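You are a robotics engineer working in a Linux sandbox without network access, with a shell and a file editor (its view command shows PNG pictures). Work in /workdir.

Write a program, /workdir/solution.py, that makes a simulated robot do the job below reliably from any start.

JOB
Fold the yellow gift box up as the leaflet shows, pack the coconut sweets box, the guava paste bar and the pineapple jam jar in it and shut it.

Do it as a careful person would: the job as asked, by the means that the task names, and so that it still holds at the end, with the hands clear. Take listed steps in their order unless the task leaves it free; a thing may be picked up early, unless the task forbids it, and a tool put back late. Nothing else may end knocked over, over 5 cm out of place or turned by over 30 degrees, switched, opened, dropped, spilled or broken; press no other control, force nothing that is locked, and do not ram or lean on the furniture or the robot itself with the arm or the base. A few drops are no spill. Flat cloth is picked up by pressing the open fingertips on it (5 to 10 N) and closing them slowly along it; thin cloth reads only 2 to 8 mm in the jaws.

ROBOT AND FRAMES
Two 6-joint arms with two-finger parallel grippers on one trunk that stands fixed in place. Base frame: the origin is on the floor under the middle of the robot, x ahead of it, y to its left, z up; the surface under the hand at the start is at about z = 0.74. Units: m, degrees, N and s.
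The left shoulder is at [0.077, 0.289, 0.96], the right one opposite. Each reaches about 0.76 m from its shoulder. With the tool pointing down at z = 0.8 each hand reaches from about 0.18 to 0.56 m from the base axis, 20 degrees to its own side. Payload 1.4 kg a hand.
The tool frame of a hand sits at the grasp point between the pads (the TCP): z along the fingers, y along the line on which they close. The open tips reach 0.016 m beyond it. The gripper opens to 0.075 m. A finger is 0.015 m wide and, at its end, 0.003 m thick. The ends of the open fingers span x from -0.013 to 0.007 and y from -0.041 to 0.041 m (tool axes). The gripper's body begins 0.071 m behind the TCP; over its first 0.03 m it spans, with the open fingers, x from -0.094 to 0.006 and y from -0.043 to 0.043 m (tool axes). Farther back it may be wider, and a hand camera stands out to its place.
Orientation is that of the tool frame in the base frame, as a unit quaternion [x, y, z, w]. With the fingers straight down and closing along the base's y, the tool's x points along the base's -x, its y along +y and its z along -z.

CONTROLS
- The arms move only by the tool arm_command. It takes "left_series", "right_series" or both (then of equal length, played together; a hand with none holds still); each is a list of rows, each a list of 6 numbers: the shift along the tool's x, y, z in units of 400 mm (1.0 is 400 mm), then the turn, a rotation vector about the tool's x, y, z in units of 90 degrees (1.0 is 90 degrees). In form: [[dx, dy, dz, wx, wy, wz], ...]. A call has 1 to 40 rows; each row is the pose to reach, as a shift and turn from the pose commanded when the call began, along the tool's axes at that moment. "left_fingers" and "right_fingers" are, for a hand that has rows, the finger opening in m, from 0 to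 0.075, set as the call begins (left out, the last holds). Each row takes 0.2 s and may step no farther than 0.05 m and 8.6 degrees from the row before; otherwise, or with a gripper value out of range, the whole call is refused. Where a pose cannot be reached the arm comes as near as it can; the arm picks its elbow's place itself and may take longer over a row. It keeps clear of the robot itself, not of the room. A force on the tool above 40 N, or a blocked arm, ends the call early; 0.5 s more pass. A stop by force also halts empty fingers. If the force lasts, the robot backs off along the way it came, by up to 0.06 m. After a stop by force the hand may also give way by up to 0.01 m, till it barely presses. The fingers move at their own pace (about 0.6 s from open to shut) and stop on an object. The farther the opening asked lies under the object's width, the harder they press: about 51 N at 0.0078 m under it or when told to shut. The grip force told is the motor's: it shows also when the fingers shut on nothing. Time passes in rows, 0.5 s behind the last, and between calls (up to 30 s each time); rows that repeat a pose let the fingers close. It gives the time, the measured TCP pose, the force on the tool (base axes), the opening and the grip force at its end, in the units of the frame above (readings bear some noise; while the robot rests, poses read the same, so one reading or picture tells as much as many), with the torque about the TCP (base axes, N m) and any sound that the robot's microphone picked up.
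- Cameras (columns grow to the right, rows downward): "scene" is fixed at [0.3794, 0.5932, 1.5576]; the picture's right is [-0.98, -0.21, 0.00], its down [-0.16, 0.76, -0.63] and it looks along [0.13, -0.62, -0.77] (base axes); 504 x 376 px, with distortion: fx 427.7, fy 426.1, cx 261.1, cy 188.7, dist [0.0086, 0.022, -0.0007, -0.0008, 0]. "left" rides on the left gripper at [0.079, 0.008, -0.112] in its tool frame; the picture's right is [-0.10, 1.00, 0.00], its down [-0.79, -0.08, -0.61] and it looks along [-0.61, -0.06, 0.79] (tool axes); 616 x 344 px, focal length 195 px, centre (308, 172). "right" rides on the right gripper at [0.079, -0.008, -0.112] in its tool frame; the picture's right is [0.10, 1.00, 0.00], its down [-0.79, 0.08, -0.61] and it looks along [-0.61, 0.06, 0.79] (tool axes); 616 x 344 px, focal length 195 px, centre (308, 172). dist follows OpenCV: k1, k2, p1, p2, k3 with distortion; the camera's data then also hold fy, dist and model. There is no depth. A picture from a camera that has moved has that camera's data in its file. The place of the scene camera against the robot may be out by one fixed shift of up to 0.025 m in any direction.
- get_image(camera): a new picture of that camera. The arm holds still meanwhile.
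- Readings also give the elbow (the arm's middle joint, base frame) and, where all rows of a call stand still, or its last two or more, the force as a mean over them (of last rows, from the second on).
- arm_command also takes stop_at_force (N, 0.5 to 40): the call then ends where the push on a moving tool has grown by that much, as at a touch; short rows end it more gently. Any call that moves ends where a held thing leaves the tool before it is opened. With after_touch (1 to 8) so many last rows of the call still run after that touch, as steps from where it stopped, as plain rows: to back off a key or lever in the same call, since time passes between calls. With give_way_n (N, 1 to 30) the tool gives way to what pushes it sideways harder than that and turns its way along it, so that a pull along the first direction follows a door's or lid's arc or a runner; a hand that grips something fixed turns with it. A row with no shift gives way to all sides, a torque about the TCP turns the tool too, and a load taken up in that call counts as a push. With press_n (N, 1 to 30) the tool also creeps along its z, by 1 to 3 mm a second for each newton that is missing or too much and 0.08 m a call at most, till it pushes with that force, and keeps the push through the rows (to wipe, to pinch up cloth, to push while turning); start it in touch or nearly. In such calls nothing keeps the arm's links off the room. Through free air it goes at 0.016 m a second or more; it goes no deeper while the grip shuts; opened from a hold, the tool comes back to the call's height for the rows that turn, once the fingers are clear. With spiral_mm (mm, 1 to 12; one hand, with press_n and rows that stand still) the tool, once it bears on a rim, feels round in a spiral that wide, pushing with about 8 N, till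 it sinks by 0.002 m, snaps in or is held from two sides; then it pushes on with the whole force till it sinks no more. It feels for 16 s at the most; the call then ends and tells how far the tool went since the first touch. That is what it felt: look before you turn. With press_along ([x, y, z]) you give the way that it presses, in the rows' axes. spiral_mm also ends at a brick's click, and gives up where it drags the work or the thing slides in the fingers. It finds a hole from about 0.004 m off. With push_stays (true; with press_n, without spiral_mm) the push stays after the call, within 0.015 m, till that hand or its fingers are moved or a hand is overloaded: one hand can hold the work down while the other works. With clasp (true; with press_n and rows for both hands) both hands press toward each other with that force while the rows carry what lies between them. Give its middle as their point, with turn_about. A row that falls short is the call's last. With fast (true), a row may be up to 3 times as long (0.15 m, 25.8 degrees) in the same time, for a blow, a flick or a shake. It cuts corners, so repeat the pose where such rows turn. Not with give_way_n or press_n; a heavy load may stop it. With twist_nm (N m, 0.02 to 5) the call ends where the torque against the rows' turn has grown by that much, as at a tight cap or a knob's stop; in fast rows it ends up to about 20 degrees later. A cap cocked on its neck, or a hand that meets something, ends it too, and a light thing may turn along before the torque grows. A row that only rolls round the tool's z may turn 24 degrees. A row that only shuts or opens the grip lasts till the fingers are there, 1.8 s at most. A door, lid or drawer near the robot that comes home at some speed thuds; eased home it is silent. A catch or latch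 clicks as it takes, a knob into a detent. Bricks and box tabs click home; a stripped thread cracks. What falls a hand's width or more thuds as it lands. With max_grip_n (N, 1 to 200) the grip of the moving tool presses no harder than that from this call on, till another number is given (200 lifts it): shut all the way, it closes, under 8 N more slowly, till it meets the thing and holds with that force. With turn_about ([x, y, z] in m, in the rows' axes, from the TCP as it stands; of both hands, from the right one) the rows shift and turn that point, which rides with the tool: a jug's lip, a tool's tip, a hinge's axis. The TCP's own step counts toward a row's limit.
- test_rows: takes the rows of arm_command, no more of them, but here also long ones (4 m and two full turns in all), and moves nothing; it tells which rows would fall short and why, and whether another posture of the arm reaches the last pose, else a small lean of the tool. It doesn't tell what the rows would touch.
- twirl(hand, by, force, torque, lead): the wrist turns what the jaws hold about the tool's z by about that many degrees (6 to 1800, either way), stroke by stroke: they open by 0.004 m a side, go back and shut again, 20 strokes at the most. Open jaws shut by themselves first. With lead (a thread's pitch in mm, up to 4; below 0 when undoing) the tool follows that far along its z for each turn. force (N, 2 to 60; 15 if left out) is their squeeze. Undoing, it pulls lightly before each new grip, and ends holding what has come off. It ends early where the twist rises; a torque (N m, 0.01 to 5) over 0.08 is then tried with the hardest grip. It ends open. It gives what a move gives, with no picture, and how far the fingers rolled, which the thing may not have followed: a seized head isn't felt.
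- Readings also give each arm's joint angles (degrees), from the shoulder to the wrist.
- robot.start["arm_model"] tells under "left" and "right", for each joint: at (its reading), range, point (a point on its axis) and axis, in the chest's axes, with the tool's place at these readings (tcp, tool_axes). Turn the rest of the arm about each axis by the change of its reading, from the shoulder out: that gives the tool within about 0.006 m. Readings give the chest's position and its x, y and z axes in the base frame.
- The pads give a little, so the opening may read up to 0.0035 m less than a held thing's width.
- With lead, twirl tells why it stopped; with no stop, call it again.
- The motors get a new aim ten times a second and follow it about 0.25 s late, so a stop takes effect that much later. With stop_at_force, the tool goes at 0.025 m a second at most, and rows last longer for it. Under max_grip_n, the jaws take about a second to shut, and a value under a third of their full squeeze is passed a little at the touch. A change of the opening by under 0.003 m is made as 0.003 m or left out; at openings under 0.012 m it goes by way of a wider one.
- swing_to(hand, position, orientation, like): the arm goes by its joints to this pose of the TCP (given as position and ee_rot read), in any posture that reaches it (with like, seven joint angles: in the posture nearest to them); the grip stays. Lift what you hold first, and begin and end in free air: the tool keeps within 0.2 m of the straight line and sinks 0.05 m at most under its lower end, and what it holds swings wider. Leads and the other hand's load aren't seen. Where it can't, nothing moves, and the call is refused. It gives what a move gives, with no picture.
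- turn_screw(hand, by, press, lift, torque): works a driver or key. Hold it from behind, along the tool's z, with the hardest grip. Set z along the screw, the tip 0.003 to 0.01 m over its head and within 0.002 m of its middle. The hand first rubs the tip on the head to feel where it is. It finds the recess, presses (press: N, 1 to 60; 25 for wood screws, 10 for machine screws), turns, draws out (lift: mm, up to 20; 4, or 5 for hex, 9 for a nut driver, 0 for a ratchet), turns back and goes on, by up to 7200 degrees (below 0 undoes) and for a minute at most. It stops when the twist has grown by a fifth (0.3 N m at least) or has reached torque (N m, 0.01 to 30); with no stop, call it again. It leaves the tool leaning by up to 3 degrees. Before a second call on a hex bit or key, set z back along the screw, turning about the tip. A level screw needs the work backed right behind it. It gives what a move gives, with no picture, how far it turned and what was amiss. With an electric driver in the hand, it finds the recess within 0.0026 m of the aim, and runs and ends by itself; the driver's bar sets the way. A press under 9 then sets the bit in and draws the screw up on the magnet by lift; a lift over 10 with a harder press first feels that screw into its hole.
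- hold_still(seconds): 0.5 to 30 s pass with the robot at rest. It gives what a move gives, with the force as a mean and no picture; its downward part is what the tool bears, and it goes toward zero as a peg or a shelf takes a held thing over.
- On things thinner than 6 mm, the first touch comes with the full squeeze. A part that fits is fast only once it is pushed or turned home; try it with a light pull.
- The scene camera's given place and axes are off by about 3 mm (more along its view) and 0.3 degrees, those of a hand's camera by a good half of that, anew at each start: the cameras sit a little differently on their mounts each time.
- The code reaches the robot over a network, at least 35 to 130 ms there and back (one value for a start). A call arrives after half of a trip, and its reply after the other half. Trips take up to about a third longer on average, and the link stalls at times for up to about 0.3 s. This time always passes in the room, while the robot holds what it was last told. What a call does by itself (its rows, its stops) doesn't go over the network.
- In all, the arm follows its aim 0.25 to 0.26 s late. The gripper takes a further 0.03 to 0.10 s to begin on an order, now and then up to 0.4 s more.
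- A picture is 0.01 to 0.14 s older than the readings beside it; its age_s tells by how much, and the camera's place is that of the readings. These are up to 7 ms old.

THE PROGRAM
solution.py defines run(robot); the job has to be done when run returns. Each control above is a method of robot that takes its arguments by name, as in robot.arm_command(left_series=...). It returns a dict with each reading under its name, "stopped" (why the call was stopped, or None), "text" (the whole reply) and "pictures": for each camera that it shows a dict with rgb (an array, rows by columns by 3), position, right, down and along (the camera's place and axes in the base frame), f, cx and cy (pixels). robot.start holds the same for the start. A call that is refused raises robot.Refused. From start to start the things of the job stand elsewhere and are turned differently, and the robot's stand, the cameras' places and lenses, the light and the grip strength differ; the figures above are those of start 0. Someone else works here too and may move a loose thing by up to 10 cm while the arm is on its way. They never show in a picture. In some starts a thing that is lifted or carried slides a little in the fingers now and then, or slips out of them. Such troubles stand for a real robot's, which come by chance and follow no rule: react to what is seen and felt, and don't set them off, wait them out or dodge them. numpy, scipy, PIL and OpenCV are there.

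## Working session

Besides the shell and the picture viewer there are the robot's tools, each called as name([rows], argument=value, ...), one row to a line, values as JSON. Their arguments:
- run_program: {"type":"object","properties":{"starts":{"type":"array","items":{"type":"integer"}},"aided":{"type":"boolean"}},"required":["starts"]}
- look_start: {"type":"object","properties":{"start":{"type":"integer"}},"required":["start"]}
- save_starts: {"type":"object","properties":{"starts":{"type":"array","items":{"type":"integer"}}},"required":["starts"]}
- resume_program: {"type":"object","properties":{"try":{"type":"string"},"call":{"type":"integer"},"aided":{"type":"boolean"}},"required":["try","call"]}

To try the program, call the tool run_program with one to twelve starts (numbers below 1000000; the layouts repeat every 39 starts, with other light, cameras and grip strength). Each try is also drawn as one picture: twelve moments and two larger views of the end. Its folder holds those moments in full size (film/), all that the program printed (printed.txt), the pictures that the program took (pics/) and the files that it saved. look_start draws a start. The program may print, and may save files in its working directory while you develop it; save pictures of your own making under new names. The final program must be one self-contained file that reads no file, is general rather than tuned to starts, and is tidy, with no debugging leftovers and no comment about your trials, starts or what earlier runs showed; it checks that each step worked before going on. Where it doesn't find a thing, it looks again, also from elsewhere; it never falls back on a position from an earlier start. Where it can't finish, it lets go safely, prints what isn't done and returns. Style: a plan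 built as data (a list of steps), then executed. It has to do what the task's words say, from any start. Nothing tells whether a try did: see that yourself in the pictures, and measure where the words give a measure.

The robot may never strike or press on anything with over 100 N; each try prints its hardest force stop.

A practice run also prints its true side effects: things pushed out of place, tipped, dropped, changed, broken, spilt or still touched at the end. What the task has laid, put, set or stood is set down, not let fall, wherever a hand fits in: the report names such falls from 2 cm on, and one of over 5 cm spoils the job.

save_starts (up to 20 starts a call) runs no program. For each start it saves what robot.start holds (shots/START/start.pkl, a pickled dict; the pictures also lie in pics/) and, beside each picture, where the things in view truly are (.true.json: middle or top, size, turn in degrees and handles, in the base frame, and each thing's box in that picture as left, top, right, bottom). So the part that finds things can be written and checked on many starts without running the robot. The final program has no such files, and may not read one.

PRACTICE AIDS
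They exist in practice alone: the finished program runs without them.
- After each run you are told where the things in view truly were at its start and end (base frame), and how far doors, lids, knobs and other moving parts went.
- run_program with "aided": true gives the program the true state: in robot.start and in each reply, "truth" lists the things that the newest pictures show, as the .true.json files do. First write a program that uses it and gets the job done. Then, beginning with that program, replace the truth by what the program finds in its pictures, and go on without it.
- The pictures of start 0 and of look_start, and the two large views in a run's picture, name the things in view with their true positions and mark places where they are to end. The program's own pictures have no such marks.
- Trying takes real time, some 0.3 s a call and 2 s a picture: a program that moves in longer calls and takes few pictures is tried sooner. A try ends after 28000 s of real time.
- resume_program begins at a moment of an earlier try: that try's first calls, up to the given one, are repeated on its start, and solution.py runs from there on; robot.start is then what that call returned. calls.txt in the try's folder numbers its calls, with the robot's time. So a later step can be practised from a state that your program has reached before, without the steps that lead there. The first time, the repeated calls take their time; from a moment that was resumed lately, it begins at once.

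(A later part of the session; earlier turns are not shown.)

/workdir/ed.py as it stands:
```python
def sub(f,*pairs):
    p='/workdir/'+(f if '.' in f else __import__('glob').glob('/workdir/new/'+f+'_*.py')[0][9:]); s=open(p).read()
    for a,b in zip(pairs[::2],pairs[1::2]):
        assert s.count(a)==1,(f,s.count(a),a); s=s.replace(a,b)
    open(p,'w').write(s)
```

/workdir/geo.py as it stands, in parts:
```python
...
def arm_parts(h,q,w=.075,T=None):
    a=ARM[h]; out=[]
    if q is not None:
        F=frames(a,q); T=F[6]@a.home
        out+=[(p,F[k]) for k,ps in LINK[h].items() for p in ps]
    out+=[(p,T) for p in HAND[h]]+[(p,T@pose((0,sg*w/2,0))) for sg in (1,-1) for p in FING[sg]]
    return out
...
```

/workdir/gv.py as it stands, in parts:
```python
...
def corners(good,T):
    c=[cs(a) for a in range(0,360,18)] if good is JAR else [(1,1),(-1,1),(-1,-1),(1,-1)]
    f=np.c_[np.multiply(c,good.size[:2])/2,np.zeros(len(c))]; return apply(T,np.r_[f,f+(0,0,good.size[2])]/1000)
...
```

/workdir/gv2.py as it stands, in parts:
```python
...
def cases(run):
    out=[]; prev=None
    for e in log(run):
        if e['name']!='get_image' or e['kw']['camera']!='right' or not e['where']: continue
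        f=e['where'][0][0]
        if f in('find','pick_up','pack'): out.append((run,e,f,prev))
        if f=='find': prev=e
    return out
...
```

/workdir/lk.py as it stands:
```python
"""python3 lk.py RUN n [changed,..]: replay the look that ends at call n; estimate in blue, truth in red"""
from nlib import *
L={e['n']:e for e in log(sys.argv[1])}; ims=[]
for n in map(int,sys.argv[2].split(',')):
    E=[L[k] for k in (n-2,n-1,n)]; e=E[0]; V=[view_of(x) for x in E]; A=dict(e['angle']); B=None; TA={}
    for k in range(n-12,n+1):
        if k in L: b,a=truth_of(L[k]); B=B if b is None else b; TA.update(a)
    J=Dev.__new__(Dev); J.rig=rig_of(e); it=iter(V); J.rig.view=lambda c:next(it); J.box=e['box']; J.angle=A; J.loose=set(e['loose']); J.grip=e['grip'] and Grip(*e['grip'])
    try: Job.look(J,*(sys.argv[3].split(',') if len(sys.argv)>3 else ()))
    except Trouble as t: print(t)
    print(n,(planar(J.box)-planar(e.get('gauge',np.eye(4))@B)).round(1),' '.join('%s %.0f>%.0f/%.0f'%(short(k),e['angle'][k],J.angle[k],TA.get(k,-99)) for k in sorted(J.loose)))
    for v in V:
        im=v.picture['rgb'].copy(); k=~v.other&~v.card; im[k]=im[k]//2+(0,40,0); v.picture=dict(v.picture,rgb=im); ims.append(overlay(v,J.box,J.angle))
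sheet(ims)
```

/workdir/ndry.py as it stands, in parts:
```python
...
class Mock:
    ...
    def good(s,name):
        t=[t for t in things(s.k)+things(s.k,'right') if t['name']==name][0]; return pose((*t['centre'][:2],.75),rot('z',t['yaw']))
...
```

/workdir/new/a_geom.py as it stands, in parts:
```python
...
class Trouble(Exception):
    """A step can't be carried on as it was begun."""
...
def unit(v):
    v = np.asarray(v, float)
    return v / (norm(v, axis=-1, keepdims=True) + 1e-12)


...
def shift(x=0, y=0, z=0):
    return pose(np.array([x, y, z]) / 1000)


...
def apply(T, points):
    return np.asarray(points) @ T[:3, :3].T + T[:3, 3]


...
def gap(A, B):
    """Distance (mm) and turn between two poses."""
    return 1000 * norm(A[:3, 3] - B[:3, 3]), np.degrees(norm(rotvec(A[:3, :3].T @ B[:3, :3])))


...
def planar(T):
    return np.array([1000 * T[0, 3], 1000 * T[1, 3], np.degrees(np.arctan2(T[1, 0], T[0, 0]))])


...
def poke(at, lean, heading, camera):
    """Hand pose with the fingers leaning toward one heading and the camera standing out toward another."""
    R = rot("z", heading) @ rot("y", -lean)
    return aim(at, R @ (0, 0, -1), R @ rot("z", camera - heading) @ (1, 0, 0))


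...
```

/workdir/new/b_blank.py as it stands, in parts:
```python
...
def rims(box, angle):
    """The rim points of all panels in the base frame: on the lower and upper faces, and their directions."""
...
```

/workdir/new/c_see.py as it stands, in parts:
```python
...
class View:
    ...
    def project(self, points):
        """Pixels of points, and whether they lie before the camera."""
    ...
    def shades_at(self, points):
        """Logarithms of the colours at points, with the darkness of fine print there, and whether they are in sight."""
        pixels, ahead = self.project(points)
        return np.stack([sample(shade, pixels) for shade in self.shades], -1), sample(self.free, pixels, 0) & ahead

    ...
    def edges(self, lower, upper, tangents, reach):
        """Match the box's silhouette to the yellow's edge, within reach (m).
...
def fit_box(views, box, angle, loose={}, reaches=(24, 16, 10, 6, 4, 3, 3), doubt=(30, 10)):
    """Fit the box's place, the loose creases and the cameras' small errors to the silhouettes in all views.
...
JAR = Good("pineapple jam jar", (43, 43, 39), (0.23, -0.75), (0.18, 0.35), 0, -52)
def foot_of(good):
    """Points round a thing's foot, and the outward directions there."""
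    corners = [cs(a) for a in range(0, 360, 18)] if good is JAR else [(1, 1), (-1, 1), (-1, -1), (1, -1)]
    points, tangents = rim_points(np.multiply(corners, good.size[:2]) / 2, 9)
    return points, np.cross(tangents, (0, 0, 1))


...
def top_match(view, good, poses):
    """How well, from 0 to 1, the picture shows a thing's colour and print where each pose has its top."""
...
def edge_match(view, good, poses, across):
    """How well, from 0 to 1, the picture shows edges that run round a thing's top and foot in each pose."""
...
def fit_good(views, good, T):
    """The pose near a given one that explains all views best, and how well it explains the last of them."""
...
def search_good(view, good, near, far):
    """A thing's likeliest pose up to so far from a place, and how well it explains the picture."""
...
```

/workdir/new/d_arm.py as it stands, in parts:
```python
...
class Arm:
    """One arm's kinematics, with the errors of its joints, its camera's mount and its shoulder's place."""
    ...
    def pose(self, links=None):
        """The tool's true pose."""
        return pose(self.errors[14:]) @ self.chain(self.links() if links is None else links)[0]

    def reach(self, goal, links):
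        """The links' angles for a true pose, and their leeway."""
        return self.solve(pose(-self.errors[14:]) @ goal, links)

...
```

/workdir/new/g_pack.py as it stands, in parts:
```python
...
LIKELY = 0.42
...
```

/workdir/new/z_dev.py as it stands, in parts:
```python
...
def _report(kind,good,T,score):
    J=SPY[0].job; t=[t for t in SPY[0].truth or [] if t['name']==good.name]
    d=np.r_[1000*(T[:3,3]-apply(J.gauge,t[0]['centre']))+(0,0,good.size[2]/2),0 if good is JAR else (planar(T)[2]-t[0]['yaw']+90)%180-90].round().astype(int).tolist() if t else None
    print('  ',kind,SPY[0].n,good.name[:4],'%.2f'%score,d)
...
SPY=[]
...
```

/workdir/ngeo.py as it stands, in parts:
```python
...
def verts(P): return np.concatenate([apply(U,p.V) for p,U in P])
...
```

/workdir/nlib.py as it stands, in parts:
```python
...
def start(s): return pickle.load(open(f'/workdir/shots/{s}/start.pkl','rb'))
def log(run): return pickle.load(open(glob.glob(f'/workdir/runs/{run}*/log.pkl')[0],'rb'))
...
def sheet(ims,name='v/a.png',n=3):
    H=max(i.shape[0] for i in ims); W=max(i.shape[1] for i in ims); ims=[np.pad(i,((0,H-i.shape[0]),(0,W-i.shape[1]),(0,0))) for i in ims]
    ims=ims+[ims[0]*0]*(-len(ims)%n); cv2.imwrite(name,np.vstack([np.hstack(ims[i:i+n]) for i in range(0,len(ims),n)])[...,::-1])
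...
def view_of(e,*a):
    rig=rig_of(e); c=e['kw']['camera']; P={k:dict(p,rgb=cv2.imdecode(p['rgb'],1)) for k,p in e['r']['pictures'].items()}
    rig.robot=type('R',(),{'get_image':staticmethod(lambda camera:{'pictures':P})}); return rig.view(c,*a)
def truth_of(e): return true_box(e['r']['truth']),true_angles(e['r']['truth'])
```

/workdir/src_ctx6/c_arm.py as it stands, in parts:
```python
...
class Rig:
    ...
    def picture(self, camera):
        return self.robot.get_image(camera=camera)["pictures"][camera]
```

View /workdir/v/a.png

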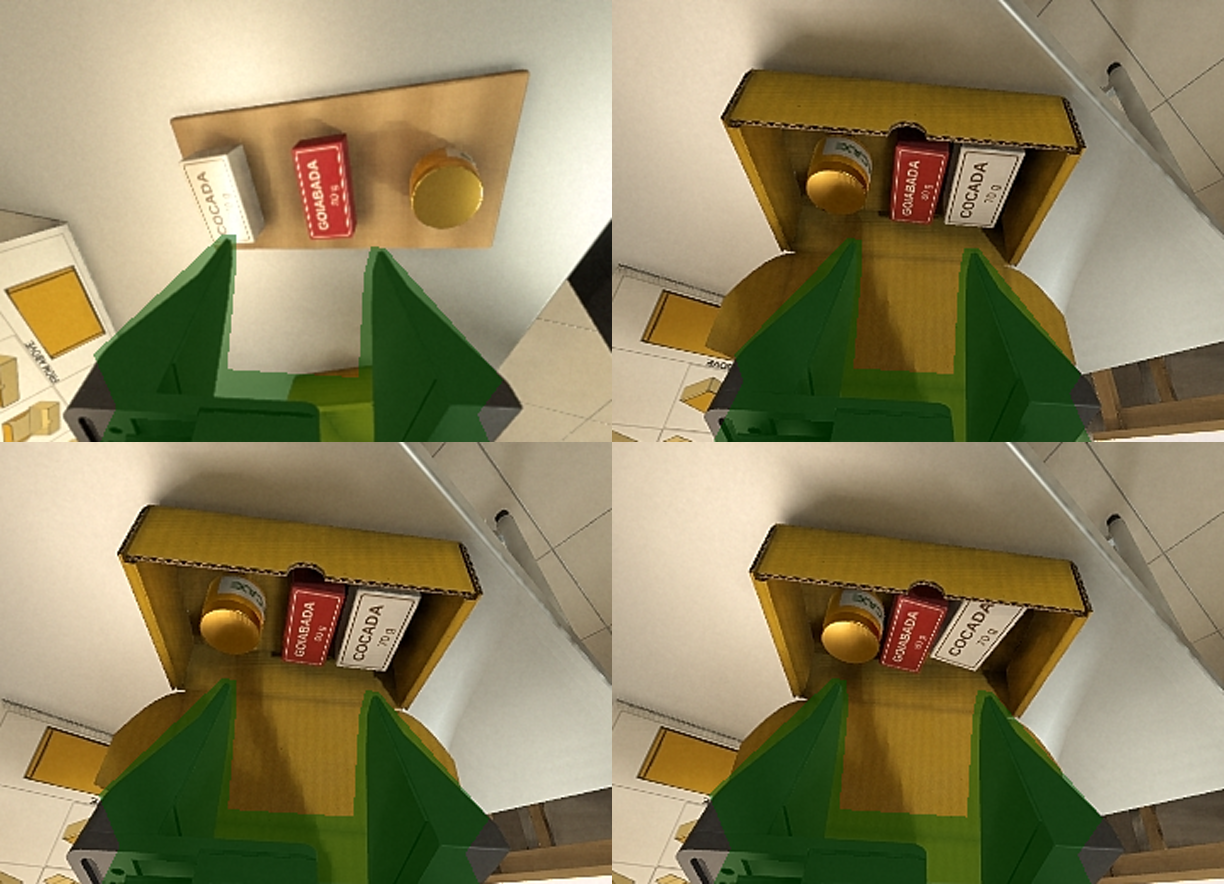

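```bash
cd /workdir && cat > j1.py <<'P'
from gv2 import *
ims=[]
for run in ('080','081_start56','081_start77'):
  for _,e,f,prev in cases(run):
    t=[t for t in e['r']['truth'] if 'pine' in t['name']]
    if not t: continue
    t=t[0]; v=view_of(e); T0=e['gauge']@pose((*t['centre'][:2],t['centre'][2]-.0195))
    if v.shades_at(corners(JAR,T0))[1].mean()<.6 or (T0[2,3]>.746 and e['n'] not in(438,441,387)): continue
    T,sc=fit_good([v],JAR,T0); p=v.project(T[:3,3]+(0,0,.02))[0].astype(int)
    im=cv2.resize(v.picture['rgb'],None,fx=3,fy=3,interpolation=cv2.INTER_CUBIC)
    for q in v.project(corners(JAR,T))[0]: cv2.circle(im,tuple(int(x) for x in (q+.5)*3),1,(0,0,255),-1)
    im=np.pad(im,((100,100),(100,100),(0,0)))[3*p[1]:3*p[1]+200,3*p[0]:3*p[0]+200].copy()
    cv2.putText(im,'%d e%.2f t%.2f'%(e['n'],edge_match(v,JAR,T[None],1.5)[0],top_match(v,JAR,T[None])[0]),(4,14),0,.5,(255,0,255),1); ims.append(im)
    sh=v.shades_at(apply(T,foot_of(JAR)[0]*.6+(0,0,.039)))[0]; print(e['n'],(sh[:,:3:2]-sh[:,1:2]).mean(0),sh[:,0].mean().round(2),end='; ')
sheet(ims,n=5)
P
python3 j1.py
```

```text
438 [ 0.28 -0.93] 4.77; 441 [ 0.26 -0.74] 5.13; 459 [ 0.38 -1.31] 4.82; 455 [ 0.39 -1.43] 4.87; 462 [ 0.41 -1.68] 4.78; 464 [ 0.39 -1.47] 4.94; 467 [ 0.33 -0.99] 5.11; 477 [ 0.39 -1.44] 4.89; 479 [ 0.35 -1.24] 5.06; 482 [ 0.43 -1.78] 4.66; 387 [ 0.24 -0.93] 5.03; 
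```

View /workdir/v/a.png

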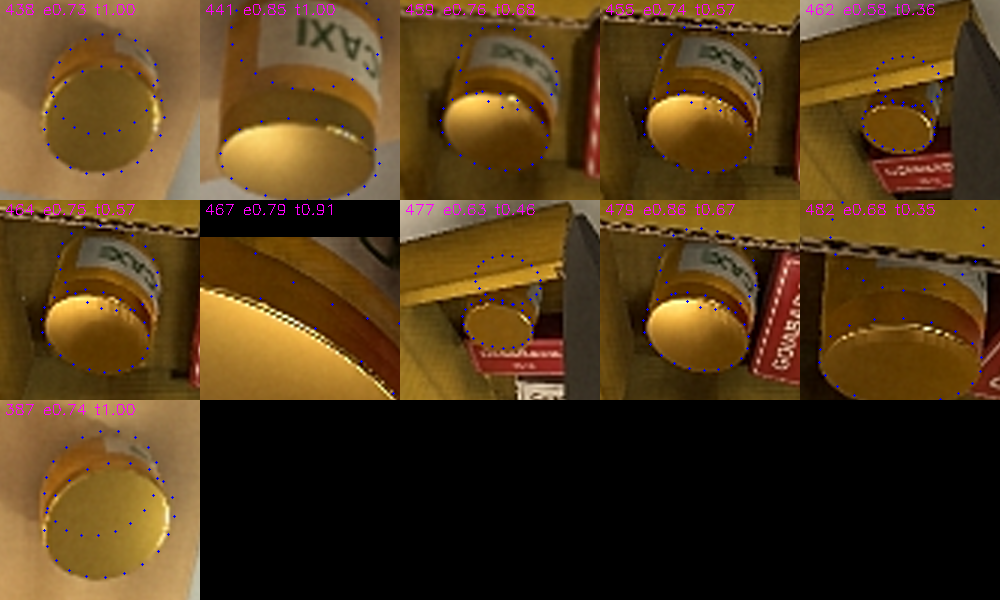

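```bash
cd /workdir && python3 - <<'P'
from ed import sub
sub('c','(0.23, -0.75), (0.18, 0.35)','(0.3, -1.1), (0.2, 0.65)')
sub('g','LIKELY = 0.42','SURE, LIKELY = 0.55, 0.33',
'''    for vantage, near, far in ((poke((500, -225, 885), 15, 10, -90), pose((0.51, -0.21, 0.75)), 170),''','''    found = []
    for vantage, near, far in ((poke((500, -205, 885), 15, 10, -90), pose((0.51, -0.21, 0.75)), 170),''',
'''(poke((400, -230, 905), 40, 0, 0), pose((0.51, -0.21, 0.745)), 190)):''','''(poke((480, -290, 895), 22, -20, -90), pose((0.51, -0.24, 0.745)), 190)):''',
'''        thing, score = search_good(view, good, near, far)
        if score > LIKELY:
            return thing, view
    raise Trouble(f"the {good.name} is nowhere to be seen")
''','''        found.append((*search_good(view, good, near, far), view))
        if found[-1][1] > SURE:
            break
    thing, score, view = max(found, key=lambda sight: sight[1])
    if score < LIKELY:
        raise Trouble(f"the {good.name} is nowhere to be seen")
    return thing, view
''','''    thing, score = fit_good([above, job.rig.view("right")], good, thing)
    if score < LIKELY - 0.1:
''','''    close = job.rig.view("right")
    (thing, score), (other, rival) = fit_good([above, close], good, thing), search_good(close, good, thing, 40)
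    if score < LIKELY or gap(thing, other)[0] > 12 and rival > score + 0.1:
''','score < LIKELY - 0.1 or not','score < LIKELY or not')
sub('z','(near if far==30 else','(near if far<=40 else',"if SPY: _report('search'","if SPY and far!=40: _report('search'")
sub('z',"    print('  ',kind,","    if score<.6 or d is None or norm(d[:2])>7: print('  ',kind,")
P
OMP_NUM_THREADS=1 python3 gv2.py 080 081_start56 081_start77; python3 - <<'P'
from ngeo import *
a=Arm(start(7),'right')
for T in (poke((500, -205, 885), 15, 10, -90),poke((480, -290, 895), 22, -20, -90),poke((470, -90, 895), 15, 30, -90)):
    q,m=a.reach(T,a.q0); print(m,np.degrees(q).round(),verts(arm_parts('right',q,.06))[:,1].min())
P
python3 tr.py 081_start71 362 377 | cut -c1-150; python3 lk.py 081_start71 374 "right outer"
```

```text
('coco', 'board') 5 true [0.4  0.42 0.49] false [0.25 0.26] err [-0. -2. -4.  0.] [3. 5. 5. 3.] []
('coco', 'box') 8 true [0.7  0.87 0.87] false [0.13 0.24] err [-2.  1.  3.  0.] [5. 6. 5. 1.] []
('coco', 'close') 2 true [0.77 0.8  0.84] false [0.59 0.6 ] err [-1. -2. -4.  0.] [1. 2. 4. 0.] []
('guav', 'board') 7 true [0.71 0.75 0.81] false [0.09 0.17] err [ 0. -2. -4. -1.] [2. 3. 5. 2.] []
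('guav', 'box') 6 true [0.49 0.6  0.62] false [0.14 0.16] err [-1.  2. -2. -0.] [4. 5. 3. 1.] []
('guav', 'close') 2 true [0.72 0.73 0.75] false [0.45 0.52] err [-1. -1. -3. -0.] [1. 2. 3. 0.] []
('pine', 'board') 9 true [0.59 0.65 0.72] false [0.28 0.3 ] err [-1. -4. -3.  0.] [3. 7. 5. 0.] []
('pine', 'box') 6 true [0.56 0.65 0.68] false [0.37 0.39] err [ 1.  0. -3.  0.] [5. 3. 4. 0.] []
('pine', 'close') 3 true [0.47 0.59 0.77] false [0.22 0.29] err [ 0.  0. -4.  0.] [4. 4. 4. 0.] []
39.3398287229784 [ 18.  29.  87.  49.  92. -72.] -0.3252232307162369
38.25173432420316 [ 12.  18. 105.  38. 102. -80.] -0.37563689225053704
34.129957211449735 [ 32.  33.  78.  54.  91. -58.] -0.31978443437293885
362 raise_side:1061 l(-52,61,49)e(0,3,0)a1 w2.8 box+6,+0,+1 z29 t6 front88 back89 lid4 Lo90 Lt81 Li98 Rfe89  
363 raise_side:1062 r(-19,-225,7)e(-4,-2,-5)a1 w0.0 box+5,-2,+1 z30 t6   
364 raise_side:1063 r(-17,-192,5)e(-2,-2,-1)a0 w0.0 box+5,-2,+1 z30 t6 Rbe91  
365 raise_side:1064 l(-62,59,26)e(-7,2,0)a2 w2.8 box-4,-1,+1 Ro11 Rt7 Ri6  
366 raise_side:1066 r(-13,-101,83)e(2,-5,-3)a1 w0.0 box-4,-1,+1 Ro90 Ri4  
367 raise_side:1067 r(-18,-180,36)e(-3,-1,-3)a1 w0.0 box-4,-1,+1 Ro43 Rt1 Ri1  
371 withdraw:796 r(-17,-179,38)e(-2,0,-2)a0 w0.0 box-4,-1,+1   
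372 withdraw:797 r(-33,-208,104)e(0,0,0)a0 w0.0 box-4,-1,+1   
373 withdraw:799:678 r(-142,-434,191)e(-2,-1,1)a0 w0.0 box-4,-1,+1   
374 withdraw:794:763 box-1,-3,+0   
375 withdraw:794:764 l(-55,57,26)e(0,1,-1)a0 w37.7 box-1,-3,+0   
376 withdraw:794:766 l(-57,58,94)e(0,0,2)a0 w37.7 box-1,-3,+0   
377 withdraw:799:678 l(-123,142,196)e(-1,0,1)a0 w37.7 box-1,-3,+0   Traceback (most recent call last):
  File "/workdir/lk.py", line 5, in <module>
    E=[L[k] for k in (n-2,n-1,n)]; e=E[0]; V=[view_of(x) for x in E]; A=dict(e['angle']); B=None; TA={}
                                              ~~~~~~~^^^
  File "/workdir/nlib.py", line 23, in view_of
    rig=rig_of(e); c=e['kw']['camera']; P={k:dict(p,rgb=cv2.imdecode(p['rgb'],1)) for k,p in e['r']['pictures'].items()}
                     ~~~~~~~^^^^^^^^^^
KeyError: 'camera'
```

```bash
cd /workdir && python3 lk.py 081_start71 370 "right outer"; python3 - <<'P'
from nlib import *
L={e['n']:e for e in log('081_start71')}
E=[L[k] for k in (368,369,370)]; V=[view_of(x) for x in E]; e=E[0]
print({k:round(v) for k,v in e['angle'].items() if v},e['loose'])
B,A=truth_of(E[-1]); TA={}
for k in range(340,371): TA.update(truth_of(L[k])[1])
b,a,ag,ins=fit_box(V,e['gauge']@B,{**e['angle'],**TA},{}); print(ag,ins,[ (len(v.edges(*rims(b,a),.003)[0]),v.edges(*rims(b,a),.003)[4]) for v in V])
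P
```

```text
the box can't be made out
370 [ 4.2  1.  -1.1] lid 5>5/4 Ro 45>45/43
{'front': 89, 'back': 89, 'lid': 5, 'left front ear': 90, 'left back ear': 90, 'left outer': 90, 'left top': 83, 'left inner': 97, 'right front ear': 74, 'right back ear': 97, 'right outer': 45} {'right outer', 'lid'}
229 420 [(43, np.int64(64)), (123, np.int64(241)), (73, np.int64(112))]
```

View /workdir/v/a.png

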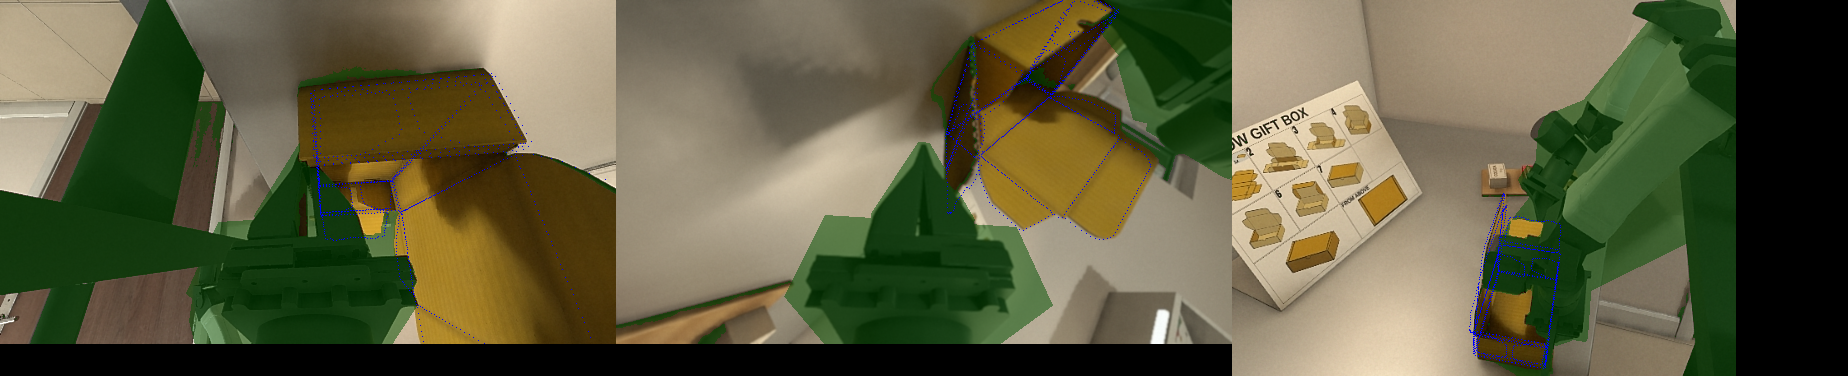

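```bash
cd /workdir && cat > lks.py <<'P'
from nlib import *
def looks(run):
    L={e['n']:e for e in log(run)}
    return [(run,[L[k] for k in (n-2,n-1,n)]) for n,e in L.items() if e['name']=='get_image' and e['kw']['camera']=='scene' and e['where'][0][0]=='look']
def one(c):
    run,E=c; V=[view_of(x) for x in E]; e=E[0]; loose={k:8 for k in e['loose'] if not(e['grip'] and e['grip'][1]==k)}
    B,A=truth_of(E[-1])
    if B is None: return None
    B=e['gauge']@B; ang={**e['angle'],**{k:A[k] for k in loose if k in A}}
    b,a,ag,ins=fit_box(V,B,ang,loose); rng=np.random.default_rng(e['n']); d=unit(rng.normal(size=2))*rng.uniform(35,90)
    b2,a2,ag2,ins2=fit_box(V,shift(*d)@B,ang,loose)
    return run,e['n']+2,ag,ag/ins,gap(b,B)[0],ag2,ag2/max(ins2,1),gap(b2,B)[0]
if __name__=='__main__':
    import multiprocessing as mp
    with mp.Pool(2) as p: R=[r for r in p.map(one,[c for r in sys.argv[1:] for c in looks(r)]) if r]
    X=np.array([r[2:] for r in R]); print(len(X),'good',np.percentile(X[:,0],[0,5,50]),np.percentile(X[:,1],[0,5,20,50]),'err',np.percentile(X[:,2],[50,90,100]))
    W=X[X[:,5]>12]; print(len(W),'wrong',np.percentile(W[:,3],[50,90,100]),np.percentile(W[:,4],[50,80,90,95,100]),np.percentile(W[:,5],[0,10,50]))
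    print([(r[0][4:],r[1],round(r[3],2)) for r in sorted(R,key=lambda r:r[3])[:8]])
    print([(r[0][4:],r[1],round(r[6],2),round(r[3],2),round(r[7])) for r in sorted(R,key=lambda r:-r[6]*(r[7]>12))[:6]])
P
time OMP_NUM_THREADS=1 python3 lks.py 081_start71 081_start41 081_start56 081_start77
```

```text
181 good [175. 268. 456.] [0.54 0.7  0.84 0.92] err [2.36 3.85 5.6 ]
94 wrong [ 83. 329. 553.] [0.15 0.35 0.52 0.62 0.75] [12.32 26.92 53.74]
[('start71', 426, 0.54), ('start71', 398, 0.54), ('start71', 370, 0.56), ('start71', 389, 0.62), ('start71', 417, 0.63), ('start56', 344, 0.63), ('start77', 337, 0.64), ('start71', 283, 0.65)]
[('start56', 149, 0.75, 0.99, 15), ('start71', 232, 0.7, 0.92, 16), ('start41', 385, 0.66, 0.9, 28), ('start41', 430, 0.64, 0.95, 54), ('start41', 339, 0.62, 0.93, 64), ('start56', 175, 0.62, 0.86, 15)]
real	0m28.054s
user	0m51.310s
sys	0m0.902s
```

```bash
cd /workdir && python3 tr.py 081_start41 46 53 front | cut -c1-150; python3 tr.py 081_start41 300 323 Lo,Lt,Li,back | cut -c1-150; python3 - <<'P'
from nlib import *
L={e['n']:e for e in log('081_start41')}
print(L[51]['r']['text'][-420:]); print(L[51]['r']['left_joint angles'],planar(L[51]['box']))
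for n in range(310,316): print(n,L[n]['kw'],L[n]['r']['left_wrist_force'],L[n]['r']['left_grip_force'],L[n]['r']['left_joint angles'])
P
```

```text
48 start_front:928:915 l(27,2,14)e(-3,2,-4)a1 w74.9 box+0,-1,+0 front0  
49 start_front:928:916 l(27,2,4)e(-3,2,1)a1 w74.9 box+0,-1,+0 front0  
50 start_front:928:917 box+0,-1,+0 front0  
51 start_front:928:918 l(-57,70,3)e(9,-8,0)a1 w74.9 box-50,+38,+0 front0  
52 start_front:928:918 box-50,+38,+0 front0  
53 withdraw:796 l(-56,69,4)e(0,0,0)a0 w74.9 box-50,+38,+0 front0  
301 lock_side:1133:1107 l(-17,141,71)e(-2,2,-2)a0 w0.0 box+4,+1,+0 Lo63 Lt2 Li2  
302 lock_side:1133:1107 l(-18,119,77)e(-3,-2,0)a1 w11.9 box+4,+1,+0 Lo82 Lt3 Li2  
303 lock_side:1133:1107 l(-18,101,75)e(-3,0,1)a1 w23.8 box+4,+1,+0 Lo91 Lt12 Li10  
304 lock_side:1133:1107 l(-18,92,67)e(-3,-3,1)a1 w36.0 box+4,+0,+0 Lo91 Lt30 Li14  
305 lock_side:1133:1107 l(-18,88,56)e(-3,-2,2)a1 w46.4 box+4,+0,+0 Lo91 Lt48 Li12  
306 lock_side:1133:1112 l(-18,87,38)e(-3,1,-4)a1 w49.7 box+4,+0,-1 Lo90 Lt77 Li11  
307 lock_side:1133:1112 l(-17,89,31)e(-2,4,-4)a2 w42.8 box+4,+0,-1 Lo90 Lt95 Li12  
308 lock_side:1133:1112 l(-16,88,29)e(-1,4,-1)a1 w39.2 box+4,+0,+0 back86 Lo90 Lt98 Li19  
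309 lock_side:1133:1112 l(-16,90,23)e(-1,3,-1)a1 w33.5 box+4,+0,+0 back86 Lo90 Lt98 Li37  
310 lock_side:1133:1112 l(-16,92,18)e(-1,3,-1)a1 w26.3 box+4,+0,+0 back86 Lo90 Lt98 Li54  
311 lock_side:1133:1114 l(-17,89,6)e(-2,-6,1)a2 w27.0 box+4,+0,+0 back86 Lo90 Lt98 Li60  
312 lock_side:1133:1115 l(-17,89,6)e(-2,-6,1)a2 w25.9 box+4,+0,+0 back86 Lo89 Lt97 Li62  
313 lock_side:1133:1116 l(-17,97,7)e(-2,2,-4)a1 w8.6 box+3,+1,+0 back86 Lo90 Lt71 Li109  
314 lock_side:1133:1118 box+3,+1,+0 back87 Lo90 Lt81 Li99 click 
315 lock_side:1133:1118 l(-18,99,3)e(-3,4,-1)a1 w9.4 box+3,+1,+0 back88 Lo90 Lt82 Li99  stopped in row 2 (left hand): 
316 lock_side:1133:1118 box+3,+1,+0 back88 Lo90 Lt82 Li99  
317 withdraw:796 l(-18,103,4)e(0,4,1)a1 w25.2 box+3,+1,+0 Lo90 Lt82 Li97  
318 withdraw:797 l(-37,100,79)e(-1,1,0)a1 w25.2 box+2,+1,+0 Lo90 Lt82 Li97  
319 withdraw:799:678 l(-137,199,197)e(-3,-2,2)a0 w25.2 box+2,+1,+0 back88 Lt82 Li97  
320 withdraw:794:763 r(-70,-61,26)e(-1,-1,3)a1 w2.9 box-6,+2,+0 z19 t19 back88 Lt82 Li97  
321 withdraw:794:764 r(-73,-59,21)e(-4,1,-2)a1 w37.8 box-6,+2,+1 back88 Lt82 Li97  
322 withdraw:794:766 r(-83,-57,85)e(-2,1,-3)a0 w37.8 box-7,+2,+1 back88 Lt82  
323 withdraw:799:678 r(-159,-374,191)e(0,1,1)a0 w37.8 box-7,+2,+0 back88 Lo90 Lt82 Li97  
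t: [-0.17, 0.976, 0.021, 0.132]
right_wrist_force: [1.4, -0.5, -0.4]
right_ft_torque: [0.02, 0.05, -0.07]
right_gripper_width: 0.0749
right_grip_force: 0.1
right_joint angles: [13.9, -3.6, 0.0, 115.2, 53.2, 88.7, -5.7]
right_elbow: [0.063, -0.299, 1.2232]
left joints allow a turn about the tool's z of: [130.0, 0.0]
chest position: [-0.0, -0.0001, 0.9598]
chest axes: [[1.0, 0.0, 0.0], [0.0, 1.0, 0.0], [0.0, 0.0, 1.0]]
[29.4, 20.8, 0.0, 140.2, -1.6, 93.6, 6.5] [417.13 132.63  39.03]
310 {'max_grip_n': 25, 'left_fingers': 0.026753538851768205} [0.0, 0.0, 4.0] 2.4 [-3.5, 29.2, 0.0, 126.6, 1.1, 68.4, 11.4]
311 {} [-2.2, -0.5, 8.8] 6.3 [9.1, 30.2, 0.0, 122.2, 8.2, 94.5, 12.8]
312 {'max_grip_n': 15, 'left_fingers': 0.0} [-1.8, 0.6, 12.4] 11.1 [8.9, 30.2, 0.0, 122.3, 8.1, 94.8, 12.7]
313 {'max_grip_n': 60} [1.2, -0.3, -3.2] 53.9 [8.6, 29.9, 0.0, 122.5, 8.5, 96.3, 11.8]
314 {'max_grip_n': 12} [-2.9, -0.2, 19.4] 14.3 [8.4, 30.2, 0.0, 122.8, 8.4, 95.9, 11.8]
315 {'max_grip_n': 7} [-1.5, -0.3, 5.3] 6.5 [8.5, 30.5, 0.0, 122.8, 7.7, 96.0, 11.8]
```

```bash
cd /workdir && python3 tr.py 081_start71 229 270 Lbe,back,Lw,lid | cut -c1-150;  python3 tr.py 081_start77 229 240 Lbe,back,Lw,lid | cut -c1-150; python3 tr.py 081_start71 138 146 Lbe,back | cut -c1-150
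```

```text
229 hold:785:752 r(-46,-107,29)e(3,6,3)a1 w2.5 box+14,-49,+0 back80 lid4  
233 hold:786 box+1,+0,+0 back80 lid4  
234 fold_flap:1029:704 l(73,184,88)e(-2,1,-2)a0 w0.0 box+1,-1,+0 back80 Lbe-19 Lw0  
238 fold_flap:1030 l(82,170,29)e(-6,0,1)a1 w0.0 box+3,+1,+0 back80 Lbe-19 Lw0  
239 fold_flap:1031 l(77,140,20)e(7,7,-2)a2 w0.0 r(-60,-62,28)e(1,0,1)a0 w2.5 box+3,-6,-2 back88 Lbe-15 Lw0  
240 fold_flap:1034 l(28,121,24)e(-8,0,-3)a2 w0.0 box+3,-8,-3 back88 Lbe-13 Lw0  
241 fold_flap:1034 l(17,90,26)e(-8,-1,-3)a2 w0.0 box+3,-8,-3 back88 Lbe-13 Lw0  
242 fold_flap:1034 l(37,64,22)e(-6,1,-4)a1 w0.0 box+3,-9,-3 back88 Lbe-13 Lw0  
243 fold_flap:1035 box+3,-9,-2 back88 Lbe-13 Lw0  
244 fold_flap:1036 l(39,158,76)e(2,2,-1)a0 w0.0 box+3,-9,-2 back88 Lbe-13 Lw0  
248 withdraw:796 l(26,168,74)e(-2,2,-3)a0 w0.0 box+1,+0,+0 back88 Lbe-13 Lw0  
249 withdraw:797 l(12,199,139)e(0,1,0)a0 w0.0 box+1,+0,+0 back88 lid4 Lbe-13 Lw0  
250 withdraw:799:678 l(-145,203,195)e(-2,1,0)a0 w0.0 box+1,+0,+0 back88 lid4 Lw0  
251 withdraw:794:763 r(-66,-56,27)e(2,0,4)a0 w2.5 box+0,+4,+1 back87 lid4 Lw0  
252 withdraw:794:764 r(-68,-58,23)e(1,-2,-1)a0 w37.5 box+1,+4,+1 back87 lid4 Lw0  
253 withdraw:794:766 r(-77,-59,86)e(1,-1,-3)a0 w37.5 box+1,+4,+1 back87 lid4 Lw0  
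254 withdraw:799:678 r(-150,-373,192)e(-1,0,2)a0 w37.5 box+1,+4,+1 back87 lid4 Lbe-13 Lw0  
255 hold:782:733 r(-80,-59,85)e(-2,-1,-4)a0 w37.5 box+1,+4,+1 back87 lid4 Lw0  
259 hold:782:735 r(-83,-61,53)e(-3,-3,-5)a1 w37.5 box+2,+0,+0 back87 lid4  
260 hold:782:736 r(-67,-59,23)e(-2,-1,-2)a1 w37.5 box+2,+0,+0 back87 lid4  
261 hold:782:738 r(-61,-56,27)e(4,2,2)a1 w2.5 box+8,+2,+0 z1 t1 back85 lid4  
262 hold:784:743 r(-51,-57,29)e(7,1,3)a2 w2.5 box+11,+0,+0 z2 t2 back85 lid4  
263 hold:786 box+10,+0,+0 back85 lid4  
264 fold_flap:1029:704 l(70,184,92)e(-2,1,-1)a0 w0.0 box+10,+0,+0 back85 Lbe-13 Lw0  
268 fold_flap:1030 l(80,169,30)e(-6,-1,-1)a1 w0.0 box+3,+0,+0 back85 Lbe-13 Lw0  
269 fold_flap:1031 l(67,135,18)e(-1,2,-4)a1 w0.0 box+3,-1,+0 back85 Lbe8 Lw0  
270 fold_flap:1034 l(31,124,24)e(-2,3,-2)a1 w0.0 box+2,+0,+0 back85 Lbe52 Lw0  
229 fold_flap:1029:704 l(74,183,89)e(-2,0,-1)a0 w0.0 box+3,-1,+1 back78 Lbe-15 Lw0  
233 fold_flap:1030 l(84,169,25)e(-4,-1,-2)a1 w0.0 box+4,+2,+0 back78 Lbe-15 Lw0  
234 fold_flap:1031 l(74,136,17)e(3,3,-3)a1 w0.0 r(-58,-59,27)e(0,1,1)a0 w2.6 box+4,-1,-1 Lbe2 Lw0  
235 fold_flap:1034 l(34,126,25)e(-2,5,-3)a1 w0.0 box+3,-1,-1 Lbe49 Lw0  
236 fold_flap:1034 l(19,93,27)e(-7,3,-4)a2 w0.0 box+3,-1,-1 back81 Lbe99 Lw0  
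237 fold_flap:1034 l(40,65,23)e(-4,2,-3)a1 w0.0 box+3,-1,-1 back79 Lbe146 Lw0  
238 fold_flap:1035 box+3,-2,-1 back79 Lbe147 Lw0  
239 fold_flap:1036 l(37,155,76)e(-1,-1,-2)a0 w0.0 box+3,-2,-1 Lbe85 Lw0  
138 raise_back:1002:976 r(34,1,62)e(1,1,2)a1 w0.0 box+2,+3,+0 back115 Lbe0  
139 raise_back:1002:976 r(17,1,54)e(0,1,3)a2 w0.0 box+2,+3,+0 back132 Lbe-0  
140 raise_back:1002:976 r(15,1,50)e(5,1,5)a0 w0.0 box+2,+3,+0 back135 Lbe-1  
141 raise_back:1003 l(-175,-1,73)e(0,-1,-2)a1 w0.0 r(9,0,44)e(-1,0,0)a0 w0.0 box-12,+2,-1 back133 Lbe-1  
142 raise_back:1006:976 r(6,0,40)e(0,0,1)a0 w0.0 box-12,+2,-1 back138 Lbe-3  
143 raise_back:1006:976 r(4,-1,35)e(1,-1,1)a0 w0.0 box-13,+2,-1 back141 Lbe-8  
144 raise_back:1007 r(-1,-7,29)e(-4,-7,-5)a1 w0.0 box-13,+2,-1 back151 Lbe-38  
145 raise_back:1008:976 r(7,-5,43)e(-3,-5,-2)a1 w0.0 box-11,+2,+0 back139 Lbe-19  
146 raise_back:1009 r(83,-1,55)e(3,-1,-6)a1 w0.0 box-11,+2,+0 back90 Lbe-19  
```

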